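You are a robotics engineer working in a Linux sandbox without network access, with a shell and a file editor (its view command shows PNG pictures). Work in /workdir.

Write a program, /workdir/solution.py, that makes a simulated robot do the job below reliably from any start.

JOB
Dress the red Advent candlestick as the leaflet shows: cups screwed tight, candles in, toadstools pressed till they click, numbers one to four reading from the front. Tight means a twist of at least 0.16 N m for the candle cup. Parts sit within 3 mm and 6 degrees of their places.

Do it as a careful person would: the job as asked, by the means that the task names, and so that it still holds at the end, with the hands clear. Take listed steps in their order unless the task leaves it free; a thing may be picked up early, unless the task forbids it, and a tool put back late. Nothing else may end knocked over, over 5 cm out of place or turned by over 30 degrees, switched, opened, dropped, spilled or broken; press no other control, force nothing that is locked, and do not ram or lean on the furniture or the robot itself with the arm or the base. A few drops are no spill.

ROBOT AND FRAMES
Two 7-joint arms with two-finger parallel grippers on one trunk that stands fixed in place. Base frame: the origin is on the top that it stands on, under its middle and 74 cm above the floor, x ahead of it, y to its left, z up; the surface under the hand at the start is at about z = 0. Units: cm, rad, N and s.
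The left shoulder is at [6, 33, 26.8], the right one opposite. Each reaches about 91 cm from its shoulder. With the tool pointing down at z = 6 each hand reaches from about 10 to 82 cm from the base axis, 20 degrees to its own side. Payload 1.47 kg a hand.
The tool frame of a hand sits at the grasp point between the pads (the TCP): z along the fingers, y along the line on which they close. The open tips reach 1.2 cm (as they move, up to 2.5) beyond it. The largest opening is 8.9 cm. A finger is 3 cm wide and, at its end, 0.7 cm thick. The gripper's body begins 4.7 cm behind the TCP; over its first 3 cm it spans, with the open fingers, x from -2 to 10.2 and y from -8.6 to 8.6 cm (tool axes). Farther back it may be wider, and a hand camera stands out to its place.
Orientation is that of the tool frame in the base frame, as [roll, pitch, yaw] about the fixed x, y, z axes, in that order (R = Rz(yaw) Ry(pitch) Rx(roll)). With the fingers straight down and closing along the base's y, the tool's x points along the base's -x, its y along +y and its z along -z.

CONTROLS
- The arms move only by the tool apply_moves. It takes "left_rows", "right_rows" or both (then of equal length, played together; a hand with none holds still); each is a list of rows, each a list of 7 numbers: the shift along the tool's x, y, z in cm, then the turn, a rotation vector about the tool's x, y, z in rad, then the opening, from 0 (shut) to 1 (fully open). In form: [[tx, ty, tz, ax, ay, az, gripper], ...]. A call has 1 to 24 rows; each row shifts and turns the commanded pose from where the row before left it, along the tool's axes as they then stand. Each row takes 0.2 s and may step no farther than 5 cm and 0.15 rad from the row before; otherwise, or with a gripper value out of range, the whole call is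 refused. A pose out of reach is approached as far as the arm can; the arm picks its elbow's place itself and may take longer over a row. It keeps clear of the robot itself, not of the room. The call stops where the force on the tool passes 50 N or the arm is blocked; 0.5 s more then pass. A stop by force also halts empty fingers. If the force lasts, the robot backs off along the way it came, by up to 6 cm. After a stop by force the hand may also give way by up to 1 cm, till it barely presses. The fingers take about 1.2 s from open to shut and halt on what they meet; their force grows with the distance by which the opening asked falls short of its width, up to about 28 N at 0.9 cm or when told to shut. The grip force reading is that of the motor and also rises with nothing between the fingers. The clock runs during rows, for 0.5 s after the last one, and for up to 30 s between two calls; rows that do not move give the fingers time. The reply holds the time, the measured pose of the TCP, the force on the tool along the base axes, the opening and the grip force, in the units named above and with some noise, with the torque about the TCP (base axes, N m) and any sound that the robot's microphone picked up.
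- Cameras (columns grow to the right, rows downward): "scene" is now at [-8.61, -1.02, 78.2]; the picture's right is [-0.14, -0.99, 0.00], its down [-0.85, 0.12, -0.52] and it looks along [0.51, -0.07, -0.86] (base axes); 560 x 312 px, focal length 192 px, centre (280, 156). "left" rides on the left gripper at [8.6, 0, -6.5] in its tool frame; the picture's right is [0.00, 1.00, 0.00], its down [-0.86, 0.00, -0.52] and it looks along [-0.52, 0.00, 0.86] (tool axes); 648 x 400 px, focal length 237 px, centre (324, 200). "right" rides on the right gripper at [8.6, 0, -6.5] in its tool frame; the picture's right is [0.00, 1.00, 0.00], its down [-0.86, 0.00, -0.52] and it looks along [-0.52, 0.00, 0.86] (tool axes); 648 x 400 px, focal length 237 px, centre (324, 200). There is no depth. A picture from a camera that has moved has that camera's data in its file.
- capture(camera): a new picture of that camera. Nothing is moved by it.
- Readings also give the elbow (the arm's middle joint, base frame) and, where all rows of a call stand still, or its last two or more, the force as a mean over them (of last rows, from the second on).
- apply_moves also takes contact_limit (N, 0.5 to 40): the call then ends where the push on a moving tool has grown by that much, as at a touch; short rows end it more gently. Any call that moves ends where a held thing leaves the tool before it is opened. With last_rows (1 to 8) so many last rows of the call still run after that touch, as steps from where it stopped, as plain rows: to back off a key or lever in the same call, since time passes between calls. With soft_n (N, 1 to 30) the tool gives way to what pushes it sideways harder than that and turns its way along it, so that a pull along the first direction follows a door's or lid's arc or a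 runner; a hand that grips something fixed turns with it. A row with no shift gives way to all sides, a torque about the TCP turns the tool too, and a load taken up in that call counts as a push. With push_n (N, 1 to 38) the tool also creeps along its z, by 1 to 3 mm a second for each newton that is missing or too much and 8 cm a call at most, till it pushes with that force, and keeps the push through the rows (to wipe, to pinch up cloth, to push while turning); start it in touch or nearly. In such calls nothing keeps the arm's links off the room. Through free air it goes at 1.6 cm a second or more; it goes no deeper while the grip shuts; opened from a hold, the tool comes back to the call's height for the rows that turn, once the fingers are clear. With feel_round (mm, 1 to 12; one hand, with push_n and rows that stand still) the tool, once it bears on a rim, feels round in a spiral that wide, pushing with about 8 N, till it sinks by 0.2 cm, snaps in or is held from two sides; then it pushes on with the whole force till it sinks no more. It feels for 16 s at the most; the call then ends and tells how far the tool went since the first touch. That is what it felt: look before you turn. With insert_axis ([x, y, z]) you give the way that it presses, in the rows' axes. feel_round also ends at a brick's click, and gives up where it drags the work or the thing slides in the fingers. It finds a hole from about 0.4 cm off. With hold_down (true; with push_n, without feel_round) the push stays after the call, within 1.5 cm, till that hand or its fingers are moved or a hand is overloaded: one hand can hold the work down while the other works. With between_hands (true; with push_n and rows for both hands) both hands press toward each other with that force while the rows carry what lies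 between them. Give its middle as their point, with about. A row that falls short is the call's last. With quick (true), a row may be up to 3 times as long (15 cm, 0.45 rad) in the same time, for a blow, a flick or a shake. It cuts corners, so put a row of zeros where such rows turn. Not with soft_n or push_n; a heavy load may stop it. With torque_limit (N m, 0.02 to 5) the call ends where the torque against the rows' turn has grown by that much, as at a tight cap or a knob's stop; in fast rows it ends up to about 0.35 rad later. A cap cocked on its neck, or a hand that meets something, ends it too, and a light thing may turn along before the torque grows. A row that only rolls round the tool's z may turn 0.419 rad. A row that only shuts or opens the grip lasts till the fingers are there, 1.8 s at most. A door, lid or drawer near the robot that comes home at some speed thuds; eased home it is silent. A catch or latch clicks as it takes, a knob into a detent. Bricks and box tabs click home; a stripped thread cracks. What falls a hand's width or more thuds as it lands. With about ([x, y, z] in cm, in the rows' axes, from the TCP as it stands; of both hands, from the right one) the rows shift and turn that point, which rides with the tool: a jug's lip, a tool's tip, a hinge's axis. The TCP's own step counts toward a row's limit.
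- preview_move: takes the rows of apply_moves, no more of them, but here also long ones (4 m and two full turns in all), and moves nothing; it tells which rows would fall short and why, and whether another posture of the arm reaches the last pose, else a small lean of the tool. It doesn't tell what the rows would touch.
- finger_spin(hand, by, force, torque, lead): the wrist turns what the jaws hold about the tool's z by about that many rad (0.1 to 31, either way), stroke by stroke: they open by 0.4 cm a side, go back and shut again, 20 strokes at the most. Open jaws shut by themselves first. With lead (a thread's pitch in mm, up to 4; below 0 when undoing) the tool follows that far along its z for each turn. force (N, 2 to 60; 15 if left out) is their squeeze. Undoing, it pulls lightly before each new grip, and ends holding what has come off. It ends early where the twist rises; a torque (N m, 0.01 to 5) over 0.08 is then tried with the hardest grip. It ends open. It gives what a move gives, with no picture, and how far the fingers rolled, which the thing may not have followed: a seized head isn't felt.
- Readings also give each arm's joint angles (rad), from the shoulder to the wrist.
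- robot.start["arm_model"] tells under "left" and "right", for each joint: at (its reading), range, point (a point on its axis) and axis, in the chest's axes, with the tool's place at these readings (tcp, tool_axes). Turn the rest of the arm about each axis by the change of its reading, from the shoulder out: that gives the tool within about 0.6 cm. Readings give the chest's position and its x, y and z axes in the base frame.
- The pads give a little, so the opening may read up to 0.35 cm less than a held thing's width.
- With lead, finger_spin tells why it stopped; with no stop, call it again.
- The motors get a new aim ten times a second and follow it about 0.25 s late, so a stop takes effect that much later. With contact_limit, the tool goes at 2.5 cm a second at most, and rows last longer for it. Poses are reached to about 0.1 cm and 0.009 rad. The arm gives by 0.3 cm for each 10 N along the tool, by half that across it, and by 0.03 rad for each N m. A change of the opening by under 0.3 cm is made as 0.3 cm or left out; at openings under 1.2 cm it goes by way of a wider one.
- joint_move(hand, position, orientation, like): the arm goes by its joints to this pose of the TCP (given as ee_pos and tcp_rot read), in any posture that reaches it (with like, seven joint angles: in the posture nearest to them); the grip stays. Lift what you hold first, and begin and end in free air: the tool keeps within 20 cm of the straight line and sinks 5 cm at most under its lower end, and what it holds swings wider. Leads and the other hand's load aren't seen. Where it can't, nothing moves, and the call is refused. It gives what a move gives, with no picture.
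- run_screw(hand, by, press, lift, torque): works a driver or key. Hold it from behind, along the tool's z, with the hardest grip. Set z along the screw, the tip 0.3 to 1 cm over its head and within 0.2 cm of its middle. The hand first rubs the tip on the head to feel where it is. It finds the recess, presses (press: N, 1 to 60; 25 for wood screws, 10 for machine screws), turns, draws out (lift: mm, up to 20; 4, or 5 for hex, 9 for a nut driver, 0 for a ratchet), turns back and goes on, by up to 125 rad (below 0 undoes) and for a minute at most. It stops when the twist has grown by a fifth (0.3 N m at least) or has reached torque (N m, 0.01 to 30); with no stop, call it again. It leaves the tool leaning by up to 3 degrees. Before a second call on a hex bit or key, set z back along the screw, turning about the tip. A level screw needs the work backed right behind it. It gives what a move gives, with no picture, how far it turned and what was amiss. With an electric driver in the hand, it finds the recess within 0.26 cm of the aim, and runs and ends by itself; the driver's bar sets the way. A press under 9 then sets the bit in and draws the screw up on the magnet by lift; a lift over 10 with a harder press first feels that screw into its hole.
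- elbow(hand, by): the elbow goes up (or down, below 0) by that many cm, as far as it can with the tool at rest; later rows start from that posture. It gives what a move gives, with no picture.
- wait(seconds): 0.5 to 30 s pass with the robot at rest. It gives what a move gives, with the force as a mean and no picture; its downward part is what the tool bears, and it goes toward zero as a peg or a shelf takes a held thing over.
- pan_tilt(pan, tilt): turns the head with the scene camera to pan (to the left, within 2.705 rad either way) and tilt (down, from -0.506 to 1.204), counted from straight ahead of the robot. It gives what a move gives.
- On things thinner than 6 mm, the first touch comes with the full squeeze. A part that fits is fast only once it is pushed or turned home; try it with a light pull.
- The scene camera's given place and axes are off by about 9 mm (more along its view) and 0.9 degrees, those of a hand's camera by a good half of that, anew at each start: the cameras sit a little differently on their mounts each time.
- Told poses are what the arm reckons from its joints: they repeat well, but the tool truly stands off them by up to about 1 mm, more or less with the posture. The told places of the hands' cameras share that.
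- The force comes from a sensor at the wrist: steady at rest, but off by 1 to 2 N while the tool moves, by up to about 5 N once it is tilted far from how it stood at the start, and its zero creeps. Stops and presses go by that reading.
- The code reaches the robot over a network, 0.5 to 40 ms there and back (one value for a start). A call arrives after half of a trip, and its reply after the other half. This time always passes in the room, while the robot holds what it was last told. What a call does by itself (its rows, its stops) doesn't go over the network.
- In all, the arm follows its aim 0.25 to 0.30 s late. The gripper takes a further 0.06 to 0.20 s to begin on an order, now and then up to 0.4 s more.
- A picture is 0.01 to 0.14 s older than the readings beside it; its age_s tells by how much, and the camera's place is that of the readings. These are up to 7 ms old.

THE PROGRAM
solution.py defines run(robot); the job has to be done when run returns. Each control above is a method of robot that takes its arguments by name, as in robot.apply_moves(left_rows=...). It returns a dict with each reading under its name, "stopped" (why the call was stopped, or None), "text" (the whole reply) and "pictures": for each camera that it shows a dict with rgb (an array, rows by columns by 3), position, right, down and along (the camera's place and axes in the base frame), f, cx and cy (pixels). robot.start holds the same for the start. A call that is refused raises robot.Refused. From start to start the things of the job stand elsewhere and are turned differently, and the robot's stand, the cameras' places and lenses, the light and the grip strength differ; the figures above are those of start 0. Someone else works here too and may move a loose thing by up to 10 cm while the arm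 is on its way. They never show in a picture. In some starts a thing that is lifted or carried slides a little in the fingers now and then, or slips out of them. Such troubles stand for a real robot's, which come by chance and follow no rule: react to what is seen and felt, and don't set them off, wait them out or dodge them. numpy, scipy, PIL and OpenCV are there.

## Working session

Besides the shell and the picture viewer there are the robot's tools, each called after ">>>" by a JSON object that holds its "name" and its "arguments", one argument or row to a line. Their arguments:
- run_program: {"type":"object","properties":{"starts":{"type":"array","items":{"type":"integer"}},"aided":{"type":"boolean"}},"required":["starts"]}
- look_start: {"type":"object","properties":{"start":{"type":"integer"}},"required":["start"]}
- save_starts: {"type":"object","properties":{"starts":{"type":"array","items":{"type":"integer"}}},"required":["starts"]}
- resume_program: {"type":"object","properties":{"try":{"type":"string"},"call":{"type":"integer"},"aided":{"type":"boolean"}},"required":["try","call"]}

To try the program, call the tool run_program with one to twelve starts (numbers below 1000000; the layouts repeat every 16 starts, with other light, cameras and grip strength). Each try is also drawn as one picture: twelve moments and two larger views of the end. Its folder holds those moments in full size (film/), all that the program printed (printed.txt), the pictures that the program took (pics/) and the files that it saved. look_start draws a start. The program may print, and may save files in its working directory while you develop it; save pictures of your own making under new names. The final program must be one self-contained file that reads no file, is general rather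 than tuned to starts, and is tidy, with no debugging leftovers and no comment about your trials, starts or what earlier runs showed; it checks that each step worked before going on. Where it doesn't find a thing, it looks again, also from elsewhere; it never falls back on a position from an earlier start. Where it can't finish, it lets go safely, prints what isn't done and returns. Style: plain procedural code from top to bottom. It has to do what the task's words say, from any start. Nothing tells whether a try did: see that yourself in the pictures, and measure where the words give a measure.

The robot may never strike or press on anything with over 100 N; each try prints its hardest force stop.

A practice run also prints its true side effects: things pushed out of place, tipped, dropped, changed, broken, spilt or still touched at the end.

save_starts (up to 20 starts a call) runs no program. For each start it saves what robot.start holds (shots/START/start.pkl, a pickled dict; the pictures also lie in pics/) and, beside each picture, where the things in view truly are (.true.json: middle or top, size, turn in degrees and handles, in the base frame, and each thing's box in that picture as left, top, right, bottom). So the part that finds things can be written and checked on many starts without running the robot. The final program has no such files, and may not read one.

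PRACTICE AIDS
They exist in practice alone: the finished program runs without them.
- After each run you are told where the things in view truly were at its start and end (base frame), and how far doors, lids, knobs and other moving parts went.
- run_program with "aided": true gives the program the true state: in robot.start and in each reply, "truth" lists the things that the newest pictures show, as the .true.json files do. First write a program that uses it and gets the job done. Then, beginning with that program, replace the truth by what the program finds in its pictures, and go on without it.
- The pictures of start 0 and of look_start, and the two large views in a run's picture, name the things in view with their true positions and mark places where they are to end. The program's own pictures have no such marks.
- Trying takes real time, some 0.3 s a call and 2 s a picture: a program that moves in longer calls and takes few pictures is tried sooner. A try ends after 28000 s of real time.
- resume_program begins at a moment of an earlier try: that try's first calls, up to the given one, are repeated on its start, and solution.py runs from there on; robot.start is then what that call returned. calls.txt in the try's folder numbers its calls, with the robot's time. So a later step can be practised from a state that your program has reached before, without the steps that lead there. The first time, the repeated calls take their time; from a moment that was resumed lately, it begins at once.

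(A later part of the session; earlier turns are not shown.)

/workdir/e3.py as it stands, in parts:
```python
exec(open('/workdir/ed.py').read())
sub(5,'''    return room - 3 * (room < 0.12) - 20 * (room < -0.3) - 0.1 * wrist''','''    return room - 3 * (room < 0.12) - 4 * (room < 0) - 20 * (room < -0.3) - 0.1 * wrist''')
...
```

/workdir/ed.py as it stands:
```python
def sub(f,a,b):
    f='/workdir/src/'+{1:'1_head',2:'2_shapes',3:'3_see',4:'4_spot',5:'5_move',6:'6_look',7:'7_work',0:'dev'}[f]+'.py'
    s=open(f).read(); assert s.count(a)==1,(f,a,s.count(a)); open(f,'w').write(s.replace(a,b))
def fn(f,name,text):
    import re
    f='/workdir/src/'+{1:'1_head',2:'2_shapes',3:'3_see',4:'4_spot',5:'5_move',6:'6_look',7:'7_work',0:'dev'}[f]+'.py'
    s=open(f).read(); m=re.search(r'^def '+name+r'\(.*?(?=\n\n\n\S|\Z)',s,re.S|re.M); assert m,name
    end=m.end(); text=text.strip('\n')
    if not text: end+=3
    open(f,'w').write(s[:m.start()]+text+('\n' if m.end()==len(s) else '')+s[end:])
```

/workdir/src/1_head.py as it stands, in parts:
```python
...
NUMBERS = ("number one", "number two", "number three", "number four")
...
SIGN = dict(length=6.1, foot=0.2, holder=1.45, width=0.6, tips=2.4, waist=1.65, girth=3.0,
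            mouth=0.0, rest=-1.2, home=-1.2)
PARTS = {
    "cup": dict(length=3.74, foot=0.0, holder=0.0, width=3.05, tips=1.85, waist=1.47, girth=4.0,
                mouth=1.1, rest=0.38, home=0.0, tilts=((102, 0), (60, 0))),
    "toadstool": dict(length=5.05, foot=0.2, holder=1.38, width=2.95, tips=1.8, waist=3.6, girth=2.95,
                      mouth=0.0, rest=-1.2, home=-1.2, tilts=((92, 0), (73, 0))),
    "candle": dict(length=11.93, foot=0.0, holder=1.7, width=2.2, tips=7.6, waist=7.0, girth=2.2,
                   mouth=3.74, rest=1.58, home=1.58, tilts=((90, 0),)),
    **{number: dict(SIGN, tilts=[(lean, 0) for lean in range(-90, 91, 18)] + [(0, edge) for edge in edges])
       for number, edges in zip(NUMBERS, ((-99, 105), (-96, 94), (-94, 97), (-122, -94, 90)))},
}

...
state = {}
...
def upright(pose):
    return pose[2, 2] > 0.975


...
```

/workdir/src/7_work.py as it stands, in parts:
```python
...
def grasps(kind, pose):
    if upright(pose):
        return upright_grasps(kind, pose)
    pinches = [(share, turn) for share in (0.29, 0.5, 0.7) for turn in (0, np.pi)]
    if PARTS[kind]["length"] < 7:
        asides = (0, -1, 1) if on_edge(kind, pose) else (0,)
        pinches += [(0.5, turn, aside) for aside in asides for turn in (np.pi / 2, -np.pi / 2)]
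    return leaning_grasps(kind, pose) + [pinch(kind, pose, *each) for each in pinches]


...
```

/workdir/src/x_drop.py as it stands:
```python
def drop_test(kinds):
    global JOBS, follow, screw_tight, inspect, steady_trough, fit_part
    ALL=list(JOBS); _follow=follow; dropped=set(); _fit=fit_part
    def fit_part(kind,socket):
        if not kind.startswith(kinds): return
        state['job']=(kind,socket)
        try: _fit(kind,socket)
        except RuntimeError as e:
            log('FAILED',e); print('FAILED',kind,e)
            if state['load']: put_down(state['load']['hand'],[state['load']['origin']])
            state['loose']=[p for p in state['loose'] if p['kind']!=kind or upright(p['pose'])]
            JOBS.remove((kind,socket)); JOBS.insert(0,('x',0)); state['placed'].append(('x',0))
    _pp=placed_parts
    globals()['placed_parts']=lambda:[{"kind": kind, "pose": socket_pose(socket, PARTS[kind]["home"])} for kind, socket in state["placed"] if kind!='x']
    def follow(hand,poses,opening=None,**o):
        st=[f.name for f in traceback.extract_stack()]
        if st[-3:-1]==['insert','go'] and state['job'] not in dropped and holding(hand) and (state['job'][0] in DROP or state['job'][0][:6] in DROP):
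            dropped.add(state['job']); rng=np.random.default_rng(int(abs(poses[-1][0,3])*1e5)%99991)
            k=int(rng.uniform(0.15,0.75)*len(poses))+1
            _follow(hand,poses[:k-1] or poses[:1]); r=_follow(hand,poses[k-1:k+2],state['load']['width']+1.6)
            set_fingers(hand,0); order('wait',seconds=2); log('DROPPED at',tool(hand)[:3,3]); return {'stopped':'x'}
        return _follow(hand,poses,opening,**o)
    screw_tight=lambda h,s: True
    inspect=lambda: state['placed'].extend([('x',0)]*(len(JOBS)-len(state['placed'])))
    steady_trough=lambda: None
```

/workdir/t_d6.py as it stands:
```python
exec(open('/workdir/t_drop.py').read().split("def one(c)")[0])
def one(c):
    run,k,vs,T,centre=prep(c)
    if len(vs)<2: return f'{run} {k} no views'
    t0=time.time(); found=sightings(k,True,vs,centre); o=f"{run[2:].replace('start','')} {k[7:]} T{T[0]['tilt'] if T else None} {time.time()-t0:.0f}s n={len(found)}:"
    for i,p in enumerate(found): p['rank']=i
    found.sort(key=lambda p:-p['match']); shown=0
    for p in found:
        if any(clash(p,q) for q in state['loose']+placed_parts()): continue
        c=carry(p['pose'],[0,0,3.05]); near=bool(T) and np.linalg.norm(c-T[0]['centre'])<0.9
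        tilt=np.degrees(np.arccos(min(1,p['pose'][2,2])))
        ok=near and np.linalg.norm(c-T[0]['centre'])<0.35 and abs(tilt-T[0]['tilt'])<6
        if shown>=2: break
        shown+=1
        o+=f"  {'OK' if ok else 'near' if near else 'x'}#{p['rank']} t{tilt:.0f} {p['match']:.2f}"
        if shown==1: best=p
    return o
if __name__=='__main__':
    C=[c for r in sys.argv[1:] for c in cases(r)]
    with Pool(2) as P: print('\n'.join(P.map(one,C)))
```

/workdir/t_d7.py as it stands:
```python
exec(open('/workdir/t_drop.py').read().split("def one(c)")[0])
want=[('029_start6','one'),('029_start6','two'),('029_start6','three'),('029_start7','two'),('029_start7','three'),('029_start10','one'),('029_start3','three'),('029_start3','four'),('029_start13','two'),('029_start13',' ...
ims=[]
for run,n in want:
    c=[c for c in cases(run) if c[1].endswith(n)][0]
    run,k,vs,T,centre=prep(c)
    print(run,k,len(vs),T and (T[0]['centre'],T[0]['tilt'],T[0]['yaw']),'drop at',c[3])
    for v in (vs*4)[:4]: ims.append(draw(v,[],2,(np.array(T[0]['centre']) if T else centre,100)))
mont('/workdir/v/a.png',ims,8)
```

>>> {"name": "run_program", "arguments": {
  "starts": [6,7,10,3,13,1],
  "aided": true
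}}

```text
start 6: the program ran to its end; ended at 726 s after 487 calls; force stops 0; side effects: none; picture: runs/030_start6/film.png
truly, at the start (base frame, cm): candle trough middle [31.0, 5.7, 3.1], turned -73.0 degrees; advent candle middle [39.6, 29.0, 6.9], turned -91.0 degrees; advent candle middle [39.7, 37.5, 6.9], turned -91.0 degrees; advent candle middle [47.1, 28.9, 6.9], turned -91.0 degrees; advent candle middle [47.2, 37.4, 6.9], turned -91.0 degrees; number one sign middle [30.9, -30.4, 4.2], turned -91.0 degrees; number two sign middle [23.5, -21.8, 4.2], turned -91.0 degrees; number three sign middle [23.4, -30.3, 4.2], turned -91.0 degrees; number four sign middle [31.0, -21.9, 4.2], turned -91.0 degrees; candle cup middle [24.1, 29.2, 2.8], turned -91.0 degrees; candle cup middle [24.7, 36.9, 2.8], turned 124.0 degrees; candle cup middle [31.6, 29.1, 2.8], turned -91.0 degrees; candle cup middle [31.7, 37.6, 2.8], turned -91.0 degrees; wooden toadstool middle [39.6, -19.0, 3.6], turned -91.0 degrees; wooden toadstool middle [39.7, -23.6, 2.4], turned -4.0 degrees; wooden toadstool middle [39.4, -33.0, 3.6], turned -91.0 degrees
truly, at the end (base frame, cm): candle trough middle [31.0, 5.7, 3.1], turned -73.0 degrees; advent candle middle [39.6, 29.0, 6.9], turned -91.0 degrees; advent candle middle [39.7, 37.5, 6.9], turned -91.0 degrees; advent candle middle [47.1, 28.9, 6.9], turned -91.0 degrees; advent candle middle [47.2, 37.4, 6.9], turned -91.0 degrees; number one sign middle [24.5, 16.9, 6.0], turned -73.0 degrees; number two sign middle [26.9, 8.8, 6.0], turned -73.0 degrees; number three sign middle [29.4, 0.8, 6.0], turned -73.0 degrees; number four sign middle [31.8, -7.2, 6.0], turned -73.0 degrees; candle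 cup middle [24.1, 29.2, 2.8], turned -91.0 degrees; candle cup middle [24.7, 36.9, 2.8], turned 124.0 degrees; candle cup middle [31.6, 29.1, 2.8], turned -91.0 degrees; candle cup middle [31.7, 37.6, 2.8], turned -91.0 degrees; wooden toadstool middle [39.6, -19.0, 3.6], turned -91.0 degrees; wooden toadstool middle [40.0, -21.8, 2.4], turned 83.0 degrees; wooden toadstool middle [39.4, -33.0, 3.6], turned -91.0 degrees
Not done: cup, cup, cup, cup, toadstool, toadstool, toadstool, candle, candle, candle, candle

start 7: the program ran to its end; ended at 2677 s after 2517 calls; force stops 0; side effects: none; picture: runs/030_start7/film.png
truly, at the start (base frame, cm): candle trough middle [31.8, 0.3, 3.1], turned -20.0 degrees; advent candle middle [39.9, 30.8, 6.9], turned -91.0 degrees; advent candle middle [40.1, 39.3, 6.9], turned -91.0 degrees; advent candle middle [47.4, 30.7, 6.9], turned -91.0 degrees; advent candle middle [47.6, 39.2, 6.9], turned -91.0 degrees; number one sign middle [30.9, -28.5, 4.2], turned -91.0 degrees; number two sign middle [23.6, -19.9, 4.2], turned -91.0 degrees; number three sign middle [23.4, -28.4, 4.2], turned -91.0 degrees; number four sign middle [31.1, -20.0, 4.2], turned -91.0 degrees; candle cup middle [24.4, 31.1, 2.8], turned -91.0 degrees; candle cup middle [24.6, 39.6, 2.8], turned -91.0 degrees; candle cup middle [33.6, 29.3, 2.8], turned 33.0 degrees; candle cup middle [31.6, 38.4, 2.8], turned -158.0 degrees; wooden toadstool middle [39.6, -17.2, 3.6], turned -91.0 degrees; wooden toadstool middle [39.5, -24.2, 3.6], turned -91.0 degrees; wooden toadstool middle [39.4, -31.2, 3.6], turned -91.0 degrees
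truly, at the end (base frame, cm): candle trough middle [31.8, 0.3, 3.1], turned -19.0 degrees; advent candle middle [39.9, 30.8, 6.9], turned -91.0 degrees; advent candle middle [40.1, 39.3, 6.9], turned -91.0 degrees; advent candle middle [47.4, 30.7, 6.9], turned -91.0 degrees; advent candle middle [47.6, 39.2, 6.9], turned -91.0 degrees; number one sign middle [19.0, 1.7, 6.0], turned -19.0 degrees; number two sign middle [23.5, -23.5, 3.1], turned 89.0 degrees; number three sign middle [35.5, -9.0, 1.2], turned -77.0 degrees; number four sign middle [42.7, -6.7, 6.0], turned -19.0 degrees; candle cup middle [24.4, 31.1, 2.8], turned -91.0 degrees; candle cup middle [24.6, 39.6, 2.8], turned -91.0 degrees; candle cup middle [33.6, 29.3, 2.8], turned 33.0 degrees; candle cup middle [31.6, 38.4, 2.8], turned -158.0 degrees; wooden toadstool middle [39.6, -17.2, 3.6], turned -91.0 degrees; wooden toadstool middle [39.5, -24.2, 3.6], turned -91.0 degrees; wooden toadstool middle [39.4, -31.2, 3.6], turned -91.0 degrees
FAILED number two the number two does not go home
FAILED number three the number three does not go home
Not done: cup, cup, cup, cup, toadstool, toadstool, toadstool, candle, candle, candle, candle

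start 10: the program ran to its end; ended at 1914 s after 1437 calls; force stops 0; side effects: none; picture: runs/030_start10/film.png
truly, at the start (base frame, cm): candle trough middle [32.5, 4.9, 3.1], turned -137.0 degrees; advent candle middle [39.7, 28.8, 6.9], turned -91.0 degrees; advent candle middle [39.8, 37.3, 6.9], turned -91.0 degrees; advent candle middle [47.2, 28.7, 6.9], turned -91.0 degrees; advent candle middle [47.3, 37.2, 6.9], turned -91.0 degrees; number one sign middle [31.1, -30.6, 4.2], turned -91.0 degrees; number two sign middle [23.7, -22.0, 4.2], turned -91.0 degrees; number three sign middle [23.6, -30.5, 4.2], turned -91.0 degrees; number four sign middle [31.2, -22.1, 4.2], turned -91.0 degrees; candle cup middle [24.2, 29.0, 2.8], turned -91.0 degrees; candle cup middle [24.3, 37.5, 2.8], turned -91.0 degrees; candle cup middle [31.7, 28.9, 2.8], turned -91.0 degrees; candle cup middle [31.8, 37.4, 2.8], turned -91.0 degrees; wooden toadstool middle [39.7, -19.2, 3.6], turned -91.0 degrees; wooden toadstool middle [39.7, -26.2, 3.6], turned -91.0 degrees; wooden toadstool middle [39.6, -33.2, 3.6], turned -91.0 degrees
truly, at the end (base frame, cm): candle trough middle [32.5, 4.9, 3.1], turned -137.0 degrees; advent candle middle [39.7, 28.8, 6.9], turned -91.0 degrees; advent candle middle [39.8, 37.3, 6.9], turned -91.0 degrees; advent candle middle [47.2, 28.7, 6.9], turned -91.0 degrees; advent candle middle [47.3, 37.2, 6.9], turned -91.0 degrees; number one sign middle [34.9, -24.2, 1.2], turned -175.0 degrees; number two sign middle [33.5, 10.0, 6.0], turned -137.0 degrees; number three sign middle [27.4, 4.2, 6.0], turned -137.0 degrees; number four sign middle [21.3, -1.5, 6.0], turned -137.0 degrees; candle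 cup middle [24.2, 29.0, 2.8], turned -91.0 degrees; candle cup middle [24.3, 37.5, 2.8], turned -91.0 degrees; candle cup middle [31.7, 28.9, 2.8], turned -91.0 degrees; candle cup middle [31.8, 37.4, 2.8], turned -91.0 degrees; wooden toadstool middle [39.8, -19.2, 3.6], turned -91.0 degrees; wooden toadstool middle [39.7, -26.2, 3.6], turned -91.0 degrees; wooden toadstool middle [39.6, -33.2, 3.6], turned -91.0 degrees
FAILED number one no number one is to be found
Not done: cup, cup, cup, cup, toadstool, toadstool, toadstool, candle, candle, candle, candle

start 3: the program ran to its end; ended at 2124 s after 1985 calls; force stops 0; side effects: none; picture: runs/030_start3/film.png
truly, at the start (base frame, cm): candle trough middle [20.7, -7.2, 3.1], turned -75.0 degrees; advent candle middle [39.9, 20.7, 6.9], turned -92.0 degrees; advent candle middle [40.1, 29.2, 6.9], turned -92.0 degrees; advent candle middle [47.4, 20.5, 6.9], turned -92.0 degrees; advent candle middle [47.6, 29.0, 6.9], turned -92.0 degrees; number one sign middle [30.0, -38.5, 4.2], turned -92.0 degrees; number two sign middle [22.8, -29.8, 4.2], turned -92.0 degrees; number three sign middle [22.5, -38.2, 4.2], turned -92.0 degrees; number four sign middle [30.3, -30.0, 4.2], turned -92.0 degrees; candle cup middle [24.4, 21.2, 2.8], turned -92.0 degrees; candle cup middle [25.9, 31.2, 2.8], turned 0.0 degrees; candle cup middle [31.3, 19.2, 2.8], turned 148.0 degrees; candle cup middle [32.1, 29.5, 2.8], turned -92.0 degrees; wooden toadstool middle [38.8, -27.3, 3.6], turned -92.0 degrees; wooden toadstool middle [38.6, -34.3, 3.6], turned -92.0 degrees; wooden toadstool middle [38.4, -41.3, 3.6], turned -92.0 degrees
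truly, at the end (base frame, cm): candle trough middle [20.7, -7.2, 3.1], turned -75.0 degrees; advent candle middle [39.9, 20.7, 6.9], turned -92.0 degrees; advent candle middle [40.1, 29.2, 6.9], turned -92.0 degrees; advent candle middle [47.4, 20.5, 6.9], turned -92.0 degrees; advent candle middle [47.6, 29.0, 6.9], turned -92.0 degrees; number one sign middle [14.6, 4.3, 6.0], turned -75.0 degrees; number two sign middle [16.7, -3.8, 6.0], turned -75.0 degrees; number three sign middle [20.2, -29.4, 2.3], turned 110.0 degrees; number four sign middle [20.9, -20.1, 6.0], turned -75.0 degrees; candle cup middle [24.4, 21.2, 2.8], turned -92.0 degrees; candle cup middle [25.9, 31.2, 2.8], turned 0.0 degrees; candle cup middle [31.3, 19.2, 2.8], turned 148.0 degrees; candle cup middle [32.1, 29.5, 2.8], turned -92.0 degrees; wooden toadstool middle [38.9, -27.3, 3.6], turned -92.0 degrees; wooden toadstool middle [38.6, -34.3, 3.6], turned -92.0 degrees; wooden toadstool middle [38.4, -41.2, 3.6], turned -92.0 degrees
FAILED number three the number three does not go home
Not done: cup, cup, cup, cup, toadstool, toadstool, toadstool, candle, candle, candle, candle

start 13: the program ran to its end; ended at 1324 s after 1035 calls; force stops 0; side effects: none; picture: runs/030_start13/film.png
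truly, at the start (base frame, cm): candle trough middle [26.3, 12.4, 3.1], turned 60.0 degrees; advent candle middle [38.5, 35.1, 6.9], turned -88.0 degrees; advent candle middle [38.3, 43.6, 6.9], turned -88.0 degrees; advent candle middle [46.0, 35.4, 6.9], turned -88.0 degrees; advent candle middle [45.8, 43.9, 6.9], turned -88.0 degrees; number one sign middle [32.4, -24.6, 4.2], turned -88.0 degrees; number two sign middle [24.7, -16.3, 4.2], turned -88.0 degrees; number three sign middle [24.9, -24.8, 4.2], turned -88.0 degrees; number four sign middle [32.1, -16.1, 4.2], turned -88.0 degrees; candle cup middle [30.5, 34.9, 2.8], turned -88.0 degrees; candle cup middle [30.3, 43.4, 2.8], turned -88.0 degrees; wooden toadstool middle [40.5, -12.8, 3.6], turned -88.0 degrees; wooden toadstool middle [40.8, -19.8, 3.6], turned -88.0 degrees; wooden toadstool middle [42.5, -23.9, 2.4], turned 36.0 degrees; black craft board middle [36.3, 9.5, 1.6], turned -88.0 degrees; candlestick leaflet middle [66.4, 2.6, 13.3], turned -89.0 degrees
truly, at the end (base frame, cm): candle trough middle [26.3, 12.4, 3.1], turned 60.0 degrees; advent candle middle [38.5, 35.1, 6.9], turned -88.0 degrees; advent candle middle [38.3, 43.6, 6.9], turned -88.0 degrees; advent candle middle [46.0, 35.4, 6.9], turned -88.0 degrees; advent candle middle [45.8, 43.9, 6.9], turned -88.0 degrees; number one sign middle [22.7, 0.0, 6.0], turned 60.0 degrees; number two sign middle [26.9, 7.3, 6.0], turned 61.0 degrees; number three sign middle [31.0, 14.6, 6.0], turned 60.0 degrees; number four sign middle [35.2, 21.9, 6.0], turned 61.0 degrees; candle cup middle [23.1, 34.6, 2.8], turned -88.0 degrees; candle cup middle [22.8, 43.1, 2.8], turned -88.0 degrees; candle cup middle [30.5, 34.9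, 2.8], turned -88.0 degrees; candle cup middle [30.3, 43.4, 2.8], turned -88.0 degrees; wooden toadstool middle [40.5, -12.8, 3.6], turned -88.0 degrees; wooden toadstool middle [40.8, -19.8, 3.6], turned -88.0 degrees; wooden toadstool middle [42.5, -23.9, 2.4], turned 36.0 degrees
Not done: cup, cup, cup, cup, toadstool, toadstool, toadstool, candle, candle, candle, candle

start 1: the program ran to its end; ended at 757 s after 515 calls; force stops 0; side effects: none; picture: runs/030_start1/film.png
truly, at the start (base frame, cm): candle trough middle [33.6, 8.9, 3.1], turned 123.0 degrees; advent candle middle [39.6, 29.9, 6.9], turned -90.0 degrees; advent candle middle [39.5, 38.4, 6.9], turned -90.0 degrees; advent candle middle [47.1, 29.9, 6.9], turned -90.0 degrees; advent candle middle [47.0, 38.4, 6.9], turned -90.0 degrees; number one sign middle [32.0, -29.7, 4.2], turned -90.0 degrees; number two sign middle [24.4, -21.2, 4.2], turned -90.0 degrees; number three sign middle [24.5, -29.7, 4.2], turned -90.0 degrees; number four sign middle [31.9, -21.2, 4.2], turned -90.0 degrees; candle cup middle [24.1, 29.8, 2.8], turned -90.0 degrees; candle cup middle [24.6, 36.5, 2.8], turned -117.0 degrees; candle cup middle [31.6, 29.8, 2.8], turned -90.0 degrees; candle cup middle [31.5, 38.3, 2.8], turned -90.0 degrees; wooden toadstool middle [40.4, -18.1, 3.6], turned -90.0 degrees; wooden toadstool middle [41.1, -23.3, 2.4], turned 148.0 degrees; wooden toadstool middle [40.5, -32.1, 3.6], turned -90.0 degrees
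truly, at the end (base frame, cm): candle trough middle [33.4, 9.1, 3.1], turned 123.0 degrees; advent candle middle [39.6, 29.9, 6.9], turned -90.0 degrees; advent candle middle [39.5, 38.4, 6.9], turned -90.0 degrees; advent candle middle [47.1, 29.9, 6.9], turned -90.0 degrees; advent candle middle [47.0, 38.4, 6.9], turned -90.0 degrees; number one sign middle [42.8, 0.2, 6.0], turned 123.0 degrees; number two sign middle [38.2, 7.2, 6.0], turned 123.0 degrees; number three sign middle [33.6, 14.3, 6.0], turned 123.0 degrees; number four sign middle [29.1, 21.3, 6.0], turned 123.0 degrees; candle cup middle [24.1, 29.8, 2.8], turned -90.0 degrees; candle cup middle [24.6, 36.5, 2.8], turned -117.0 degrees; candle cup middle [31.6, 29.8, 2.8], turned -90.0 degrees; candle cup middle [31.5, 38.3, 2.8], turned -90.0 degrees; wooden toadstool middle [40.4, -18.1, 3.6], turned -90.0 degrees; wooden toadstool middle [41.1, -23.4, 2.4], turned -145.0 degrees; wooden toadstool middle [40.5, -32.1, 3.6], turned -90.0 degrees
Not done: cup, cup, cup, cup, toadstool, toadstool, toadstool, candle, candle, candle, candle
```

```bash
cd /workdir && ./dl.sh 030_start6 030_start7 030_start10 030_start3 030_start13 030_start1 | sed 's/inser-#[0-9]* put_d //' | cut -c1-330
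```

```text
== 030_start6
number one: r0(1.16) t0 DROP#96 found0.57 l5(-1.92) t90 put_d found0.63 l1(1.12) t90 put_d found0.49 l0(0.18) t0 sits+ 
number two: r0(1.19) t0 DROP#235 found0.49 r0(1.2) t0 sits+ 
number three: r0(1.17) t0 DROP#299 found0.44 r14(-2.38) t97 put_d found0.53 l1(0.64) t90 put_d found0.49 l1(-0.4) t0 feel_+ sits+ 
number four: r0(1.16) t0 DROP#442 found0.49 r0(1.16) t0 sits+
== 030_start7
number one: r0(1.1) t0 DROP#92 found r0(1.11) t0 sits+ 
number two: r0(1.08) t0 DROP#151 miss*4 found0.43 NOAPPROACH miss*3 found0.41 NOAPPROACH miss*9 found0.30 NOAPPROACH miss*3 found0.39 NOAPPROACH miss*3 found0.42 NOAPPROACH miss*3 found0.42 NOAPPROACH miss*3 found0.41 NOAPPROACH miss*3 found0.42 NOAPPROACH miss*3 found0.42 NOAPPROACH miss*6 found r1(1.07) t121 pick-#1712 miss*7 
number three: r1(1.12) t0 DROP#2178 found0.43 r4(-10.06) t90 pick-#2208 found0.48 r3(-7.39) t90 pick-#2238 found0.46 r4(-10.04) t90 pick-#2269 found0.46 r3(-11.38) t90 pick-#2301 found0.48 r4(-14.02) t90 pick-#2330 found0.48 l3(-14.18) t90 pick-#2361 found0.47 NOAPPROACH found0.48 NOAPPROACH found0.47 NOAPPROACH found0.47 NOAPPR
number four: r1(1.09) t0 DROP#2474 found r1(0.72) t0 sits+
== 030_start10
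number one: r0(1.16) t0 DROP#93 miss*3 found0.35 r8(-2.71) t75 pick-#169 miss*10 found0.33 r8(-2.75) t75 pick-#377 miss*7 found0.34 NOAPPROACH miss*12 FAILED 
number two: r0(1.21) t0 DROP#884 found0.45 r6(-1.87) t95 put_d found0.46 r1(1.19) t90 put_d found r0(1.2) t0 feel_+ sits+ 
number three: r0(1.16) t0 DROP#1041 found0.48 r1(-0.02) t90 put_d found0.39 r8(-2.86) t75 pick-#1102 miss*7 found0.32 r8(-10.05) t75 pick-#1249 miss found r0(1.23) t0 sits+ 
number four: r0(1.2) t0 DROP#1325 found0.55 r10(-2.47) t90 put_d found0.58 r1(1.18) t90 put_d found r0(1.24) t0 sits+
== 030_start3
number one: r0(1.13) t0 DROP#92 found r0(-8.0) t0 sits+ 
number two: r0(1.17) t0 DROP#152 found0.48 r1(-1.29) t90 put_d found r0(1.22) t0 feel_+ sits+ 
number three: r0(1.12) t0 DROP#261 found0.43 r0(-0.31) t76 pick-#310 right hand): the arm was blocked (arm near the robot's body) miss*6 found0.44 NOAPPROACH miss*5 found0.49 r8(-1.82) t97 pick-#629 found0.40 r1(-8.25) t97 pick-#664 right hand): the arm was blocked (arm near the robot's body) found0.41 l4(-2.92) t97 pick-#721 mi
number four: r0(1.16) t0 DROP#1791 miss*3 found0.51 l6(-2.21) t90 put_d found0.57 l1(1.0) t90 put_d found l0(-1.51) t0 feel_+ sits+
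== 030_start13
number one: r1(1.12) t0 DROP#102 found0.50 r1(1.24) t1 sits+ 
number two: r1(1.07) t0 DROP#159 found0.48 r4(-1.92) t95 put_d found0.52 r1(1.06) t90 put_d found0.50 r1(-1.02) t0 sits+ 
number three: r1(1.11) t0 DROP#295 found0.45 r10(-2.86) t90 put_d found0.54 l1(1.0) t90 put_d found0.54 l9(-1.81) t90 put_d found0.54 r9(-1.82) t90 put_d found0.50 r1(1.17) t90 put_d miss*4 found0.41 NOAPPROACH found0.37 NOAPPROACH miss*4 found0.40 NOAPPROACH found0.36 NOAPPROACH miss found0.50 r1(-0.99) t0 feel_+ sits+ 
number four: r1(1.09) t0 DROP#904 found0.57 r8(-1.83) t90 put_d found0.58 r1(1.04) t90 put_d found0.50 r1(-1.26) t0 feel_+ sits+
== 030_start1
number one: r1(1.12) t0 DROP#103 found0.55 r1(0.99) t0 sits+ 
number two: r1(1.09) t0 DROP#161 found0.42 r1(1.05) t95 put_d found0.55 r1(1.12) t0 feel_+ sits+ 
number three: r1(1.13) t0 DROP#267 found0.55 r1(1.15) t0 sits+ 
number four: r1(1.1) t0 DROP#329 found0.56 r10(-2.92) t90 put_d found0.58 r3(-1.8) t90 pick-#401 found0.57 r1(1.15) t90 put_d found0.55 r0(1.07) t0 feel_+ sits+
```

```bash
cd /workdir && sed -i "s/^want=.*/want=eval(sys.argv[1])/" t_d7.py && python t_d7.py "[('030_start7','two'),('030_start7','three'),('030_start10','one'),('030_start3','three')]"; grep -n "blocked" runs/030_start3/log.txt | cut -c1-260 | head -5; grep -B3 -A8 "pick -> False" runs/030_start10/log.txt | head -30 | cut -c1-250
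```

```text
030_start7 number two 4 ([23.6, -23.4, 3.1], 121, 90.0) drop at [ 24.45 -14.8   13.47]
030_start7 number three 4 ([35.5, -9.0, 1.2], 90, -77.0) drop at [34.75 -4.   13.55]
030_start10 number one 4 ([32.0, -24.5, 2.8], 75, -95.0) drop at [ 33.51 -17.97  16.62]
030_start3 number three 4 ([20.7, -28.9, 2.2], 76, -145.0) drop at [ 19.34 -15.74  13.59]
79:[432 #312]        apply_ r {} [ 21.25 -33.94  23.5 ] F [-0.3  0.   0. ] [-81.3  -5.8  -0.1] op 8.88 q7 -1.555 stopped in row 13 (right hand): the arm was blocked (arm near the robot's body)
201:[806 #666]        apply_ r {} [ 20.94 -34.31  23.49] F [-0.5 -0.5  0.1] [-82.2  -5.8  -0. ] op 8.88 q7 -0.871 stopped in row 12 (right hand): the arm was blocked (arm near the robot's body)
[220 #165]    find_parts -> missing [] ree0.35 two0.41 our0.38 cup0.84 cup0.82 cup0.77 dle0.74 dle0.73 dle0.73 dle0.72 cup0.70 ool0.66 ool0.65 ool0.60 oneL0.35
[227 #167]    approach -> right (8, False, -2.71, 1.5) [ 31.22 -23.8    1.33]
[228 #169]      fitted pick shot 35 number one m=0.09 [ 31.18 -23.58   1.39] tilt=24.6 T:r one sign d=[-0.44 -0.83 -1.36] tilt=75 yaw=-95.0 moved [-0.04  0.22  0.06] 
[228 #169]    pick -> False right op 5.29 angles [178.  -0.   0.] None
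[244 #185]    find_parts -> missing ['number one'] ree0.35 two0.41 our0.38 cup0.84 cup0.82 cup0.77 dle0.74 dle0.73 dle0.73 dle0.72 cup0.70 ool0.66 ool0.65 ool0.60
[264 #201]    find_parts -> missing ['number one'] ree0.35 two0.41 our0.38 cup0.84 cup0.82 cup0.77 dle0.74 dle0.73 dle0.73 dle0.72 cup0.70 ool0.66 ool0.65 ool0.60
[293 #220]    find_parts -> missing ['number one'] ree0.35 two0.41 our0.38 cup0.84 cup0.82 cup0.77 dle0.74 dle0.73 dle0.73 dle0.72 cup0.70 ool0.66 ool0.65 ool0.60
[324 #239]    find_parts -> missing ['number one'] ree0.35 two0.41 our0.38 cup0.84 cup0.82 cup0.77 dle0.74 dle0.73 dle0.73 dle0.72 cup0.70 ool0.66 ool0.65 ool0.60
[351 #258]    find_parts -> missing ['number one'] ree0.35 two0.41 our0.38 cup0.84 cup0.82 cup0.77 dle0.74 dle0.73 dle0.73 dle0.72 cup0.70 ool0.66 ool0.65 ool0.60
[361 #263]       preview l left hand would fall short: row 2 (row 2: the arm would meet the robot's body; short by 0.2 cm and 0.052 rad; another posture of the arm reaches the last pose)
[361 #264]       preview l left hand would fall short: row 3 (row 3: the arm would meet the robot's body; short by 0.3 cm and 0.122 rad; another posture of the arm reaches the last pose)
[361 #265]       preview l left hand would fall short: row 2 (row 2: the arm would meet the robot's body; short by 0.1 cm and 0.052 rad; another posture of the arm reaches the last pose)
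--
[508 #373]    find_parts -> missing [] ree0.35 two0.41 our0.38 cup0.84 cup0.82 cup0.77 dle0.74 dle0.73 dle0.73 dle0.72 cup0.70 ool0.66 ool0.65 ool0.60 oneL0.33
[514 #375]    approach -> right (8, False, -2.75, 1.5) [ 31.17 -23.8    1.17]
[515 #377]      fitted pick shot 80 number one m=0.14 [ 31.05 -23.86   1.08] tilt=24.0 T:r one sign d=[-0.29 -0.69 -1.07] tilt=75 yaw=-95.0 moved [-0.12 -0.05 -0.09] 
[515 #377]    pick -> False right op 5.21 angles [178.   0.  -0.] None
[532 #393]    find_parts -> missing ['number one'] ree0.35 two0.41 our0.38 cup0.84 cup0.82 cup0.77 dle0.74 dle0.73 dle0.73 dle0.72 cup0.70 ool0.66 ool0.65 ool0.60
[552 #409]    find_parts -> missing ['number one'] ree0.35 two0.41 our0.38 cup0.84 cup0.82 cup0.77 dle0.74 dle0.73 dle0.73 dle0.72 cup0.70 ool0.66 ool0.65 ool0.60
[581 #428]    find_parts -> missing ['number one'] ree0.35 two0.41 our0.38 cup0.84 cup0.82 cup0.77 dle0.74 dle0.73 dle0.73 dle0.72 cup0.70 ool0.66 ool0.65 ool0.60
[611 #447]    find_parts -> missing ['number one'] ree0.35 two0.41 our0.38 cup0.84 cup0.82 cup0.77 dle0.74 dle0.73 dle0.73 dle0.72 cup0.70 ool0.66 ool0.65 ool0.60
[638 #466]    find_parts -> missing ['number one'] ree0.35 two0.41 our0.38 cup0.84 cup0.82 cup0.77 dle0.74 dle0.73 dle0.73 dle0.72 cup0.70 ool0.66 ool0.65 ool0.60
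[647 #471]       preview l left hand would fall short: row 2 (row 2: the arm would meet the robot's body; short by 0.2 cm and 0.052 rad; another posture of the arm reaches the last pose)
[661 #485]    find_parts -> missing ['number one'] ree0.35 two0.41 our0.38 cup0.84 cup0.82 cup0.77 dle0.74 dle0.73 dle0.73 dle0.72 cup0.70 ool0.66 ool0.65 ool0.60
[694 #504]    find_parts -> missing ['number one'] ree0.35 two0.41 our0.38 cup0.84 cup0.82 cup0.77 dle0.74 dle0.73 dle0.73 dle0.72 cup0.70 ool0.66 ool0.65 ool0.60
--
[1400 #1098]    find_parts -> missing [] our0.38 cup0.84 cup0.82 cup0.77 dle0.74 dle0.73 dle0.73 dle0.72 cup0.70 ool0.66 ool0.65 ool0.60 reeL0.39
[1411 #1100]    approach -> right (8, False, -2.86, 2.39) [ 31.31 -23.88   0.96]
[1412 #1102]      fitted pick shot 189 number three m=0.19 [ 31.6  -24.14   0.95] tilt=17.3 T:r one sign d=[-0.5  -0.28 -1.06] tilt=75 yaw=-95.0 moved [ 0.29 -0.25 -0.02] 
[1412 #1102]    pick -> False right op 5.4 angles [176.  -0.   0.] None
```

View /workdir/v/a.png

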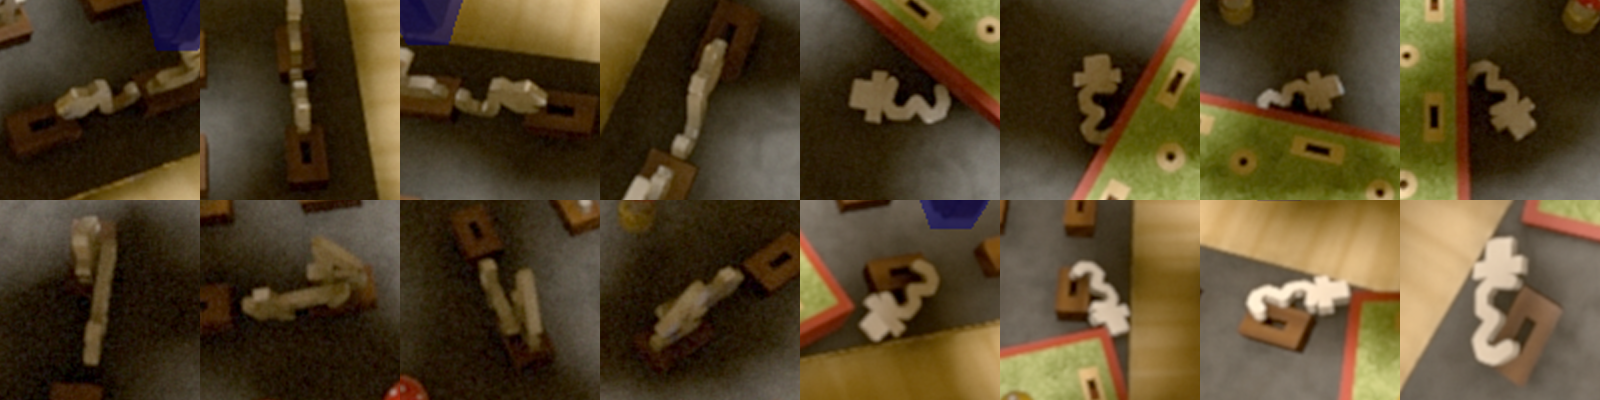

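```bash
cd /workdir && python - <<'E'
exec(open('/workdir/ed.py').read())
sub(1,'''    **{number: dict(SIGN, tilts=[(lean, 0) for lean in range(-90, 91, 18)] + [(0, edge) for edge in edges])
       for number, edges in zip(NUMBERS, ((-99, 105), (-96, 94), (-94, 97), (-122, -94, 90)))},
''','''    **{number: SIGN for number in NUMBERS},
''')
sub(1,'''            mouth=0.0, rest=-1.2, home=-1.2)
PARTS''','''            mouth=0.0, rest=-1.2, home=-1.2,
            tilts=[(a, 0) for a in range(-90, 91, 18)] + [(0, a) for a in (-121, -105, -93, -76, 76, 93, 105, 121)])
PARTS''')
sub(7,'''    pinches = [(share, turn) for share in (0.29, 0.5, 0.7) for turn in (0, np.pi)]
''','''    shares = (-0.08, 0.29, 0.5, 0.7) if kind in NUMBERS else (0.29, 0.5, 0.7)
    pinches = [(share, turn) for share in shares for turn in (0, np.pi)]
''')
E
python t_d6.py 030_start7 030_start10 030_start3 029_start3 029_start13 028_start6| cut -c1-70
grep -l "left the tool" runs/*/log.txt | tr '\n' ' '; for f in $(grep -l "left the tool" runs/0[01]*/log.txt runs/02[0-7]*/log.txt); do awk -v f=$f '/=====/{k=$0} /left the tool/{print f, substr(k,index(k,"=====")), substr($0,1,90)}' $f; done; ls runs/*/log.txt | wc -l
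```

```text
0_7 one T0 10s n=6:  OK#0 t0 0.51  OK#2 t0 0.27
0_7 two T121 10s n=9:  OK#0 t120 0.46  OK#2 t121 0.42
0_7 three T90 10s n=3:  OK#2 t89 0.43  x#1 t118 0.38
0_7 four T0 10s n=6:  OK#0 t0 0.49  OK#1 t0 0.32
0_10 one T75 8s n=9:  near#2 t118 0.42  near#3 t120 0.33
0_10 two T95 10s n=14:  OK#4 t96 0.45  x#2 t120 0.39
0_10 three T90 13s n=1:  OK#0 t90 0.48
0_10 four T90 11s n=9:  OK#0 t90 0.55  x#1 t78 0.29
0_3 one T0 11s n=9:  OK#4 t0 0.42  x#5 t106 0.25
0_3 two T90 15s n=6:  OK#0 t90 0.48  x#4 t22 0.38
0_3 three T76 16s n=6:  near#0 t70 0.42  x#2 t16 0.22
0_3 four T90 9s n=12:  near#1 t84 0.46  x#2 t35 0.27
9_3 one T99 13s n=20:  OK#1 t98 0.62  x#0 t94 0.46
9_3 two T0 13s n=6:  OK#0 t0 0.47  OK#1 t0 0.35
9_3 three T7 8s n=4:  near#0 t1 0.38  near#1 t1 0.32
9_3 four T90 10s n=5:  OK#0 t90 0.49  x#1 t36 0.28
9_13 one T1 9s n=6:  OK#0 t0 0.45  x#2 t37 0.28
9_13 two T95 8s n=8:  OK#3 t90 0.41  OK#7 t99 0.28
9_13 three T90 10s n=6:  OK#0 t89 0.51  x#2 t108 0.31
9_13 four T122 8s n=3:  OK#0 t121 0.44  near#1 t96 0.29
8_6 one T99 12s n=18:  OK#0 t99 0.62  OK#1 t97 0.52
8_6 two T95 10s n=14:  OK#3 t96 0.50  x#1 t96 0.45
8_6 three T0 12s n=13:  OK#1 t0 0.40  x#6 t38 0.37
8_6 four T0 13s n=5:  OK#0 t0 0.40  x#1 t105 0.21
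runs/009_start14/log.txt runs/011_start20/log.txt runs/014_start47/log.txt runs/027_start37/log.txt runs/027_start97/log.txt runs/009_start14/log.txt  [56]   !! left stopped in row 7 (left hand): the held thing left the tool; the commanded p
runs/011_start20/log.txt ===== cup (-4.2, 2.0) [394 #229]        apply_ l {} [31.74  8.6  13.13] F [-0.3 -0.3 -0.1] op 0.0 q7 0.637 stopp
runs/014_start47/log.txt ===== toadstool (8.4, -1.2) [1247 #671]        apply_ r {} [11.04  3.12  8.32] F [-0.6 -1.1 -0.3] op 0.0 q7 0.101 stop
runs/027_start37/log.txt ===== number three (4.2, -3.0) [1044 #481]        apply_ l {} [ 22.59 -17.17  18.07] F [ 0.2  0.2 -0.5] [144.5  -0.3   1.
runs/027_start97/log.txt ===== number two (-4.2, -3.0) [992 #449]        apply_ r {} [ 28.04 -14.01  16.71] F [ 0.  -0.2  0.2] [144.5   0.1  -0.4
86
```

```bash
cd /workdir && rm -rf src_031 && cp -r src src_031 && printf 'DROP=("cup","toadstool")\ndrop_test(("cup","toadstool"))\n' > src/x_b.py && python - <<'E'
s=open('/workdir/src/x_drop.py').read()
s=s.replace("""            state['loose']=[p for p in state['loose'] if p['kind']!=kind or upright(p['pose'])]
""","")
s=s.replace("""    screw_tight=lambda h,s: True
""","""    screw_tight=lambda h,s: True
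    _search=search
    def short_search(kind,near):
        n=state.setdefault('surveys',{}); n[state['job']]=n.get(state['job'],0)
        if n[state['job']]>16: raise RuntimeError('too many surveys')
        _sv=globals()['survey']
        def counted(h,p):
            n[state['job']]+=1
            return _sv(h,p) if n[state['job']]<=16 else {'views':[]}
        globals()['survey']=counted
        try: _search(kind,near)
        finally: globals()['survey']=_sv
    globals()['search']=short_search
""")
open('/workdir/src/x_drop.py','w').write(s)
E
./mk.sh src/dev.py src/x_drop.py src/x_b.py; awk 'length>120' src/[1-7]_*.py
```

```text
1520 solution.py
```

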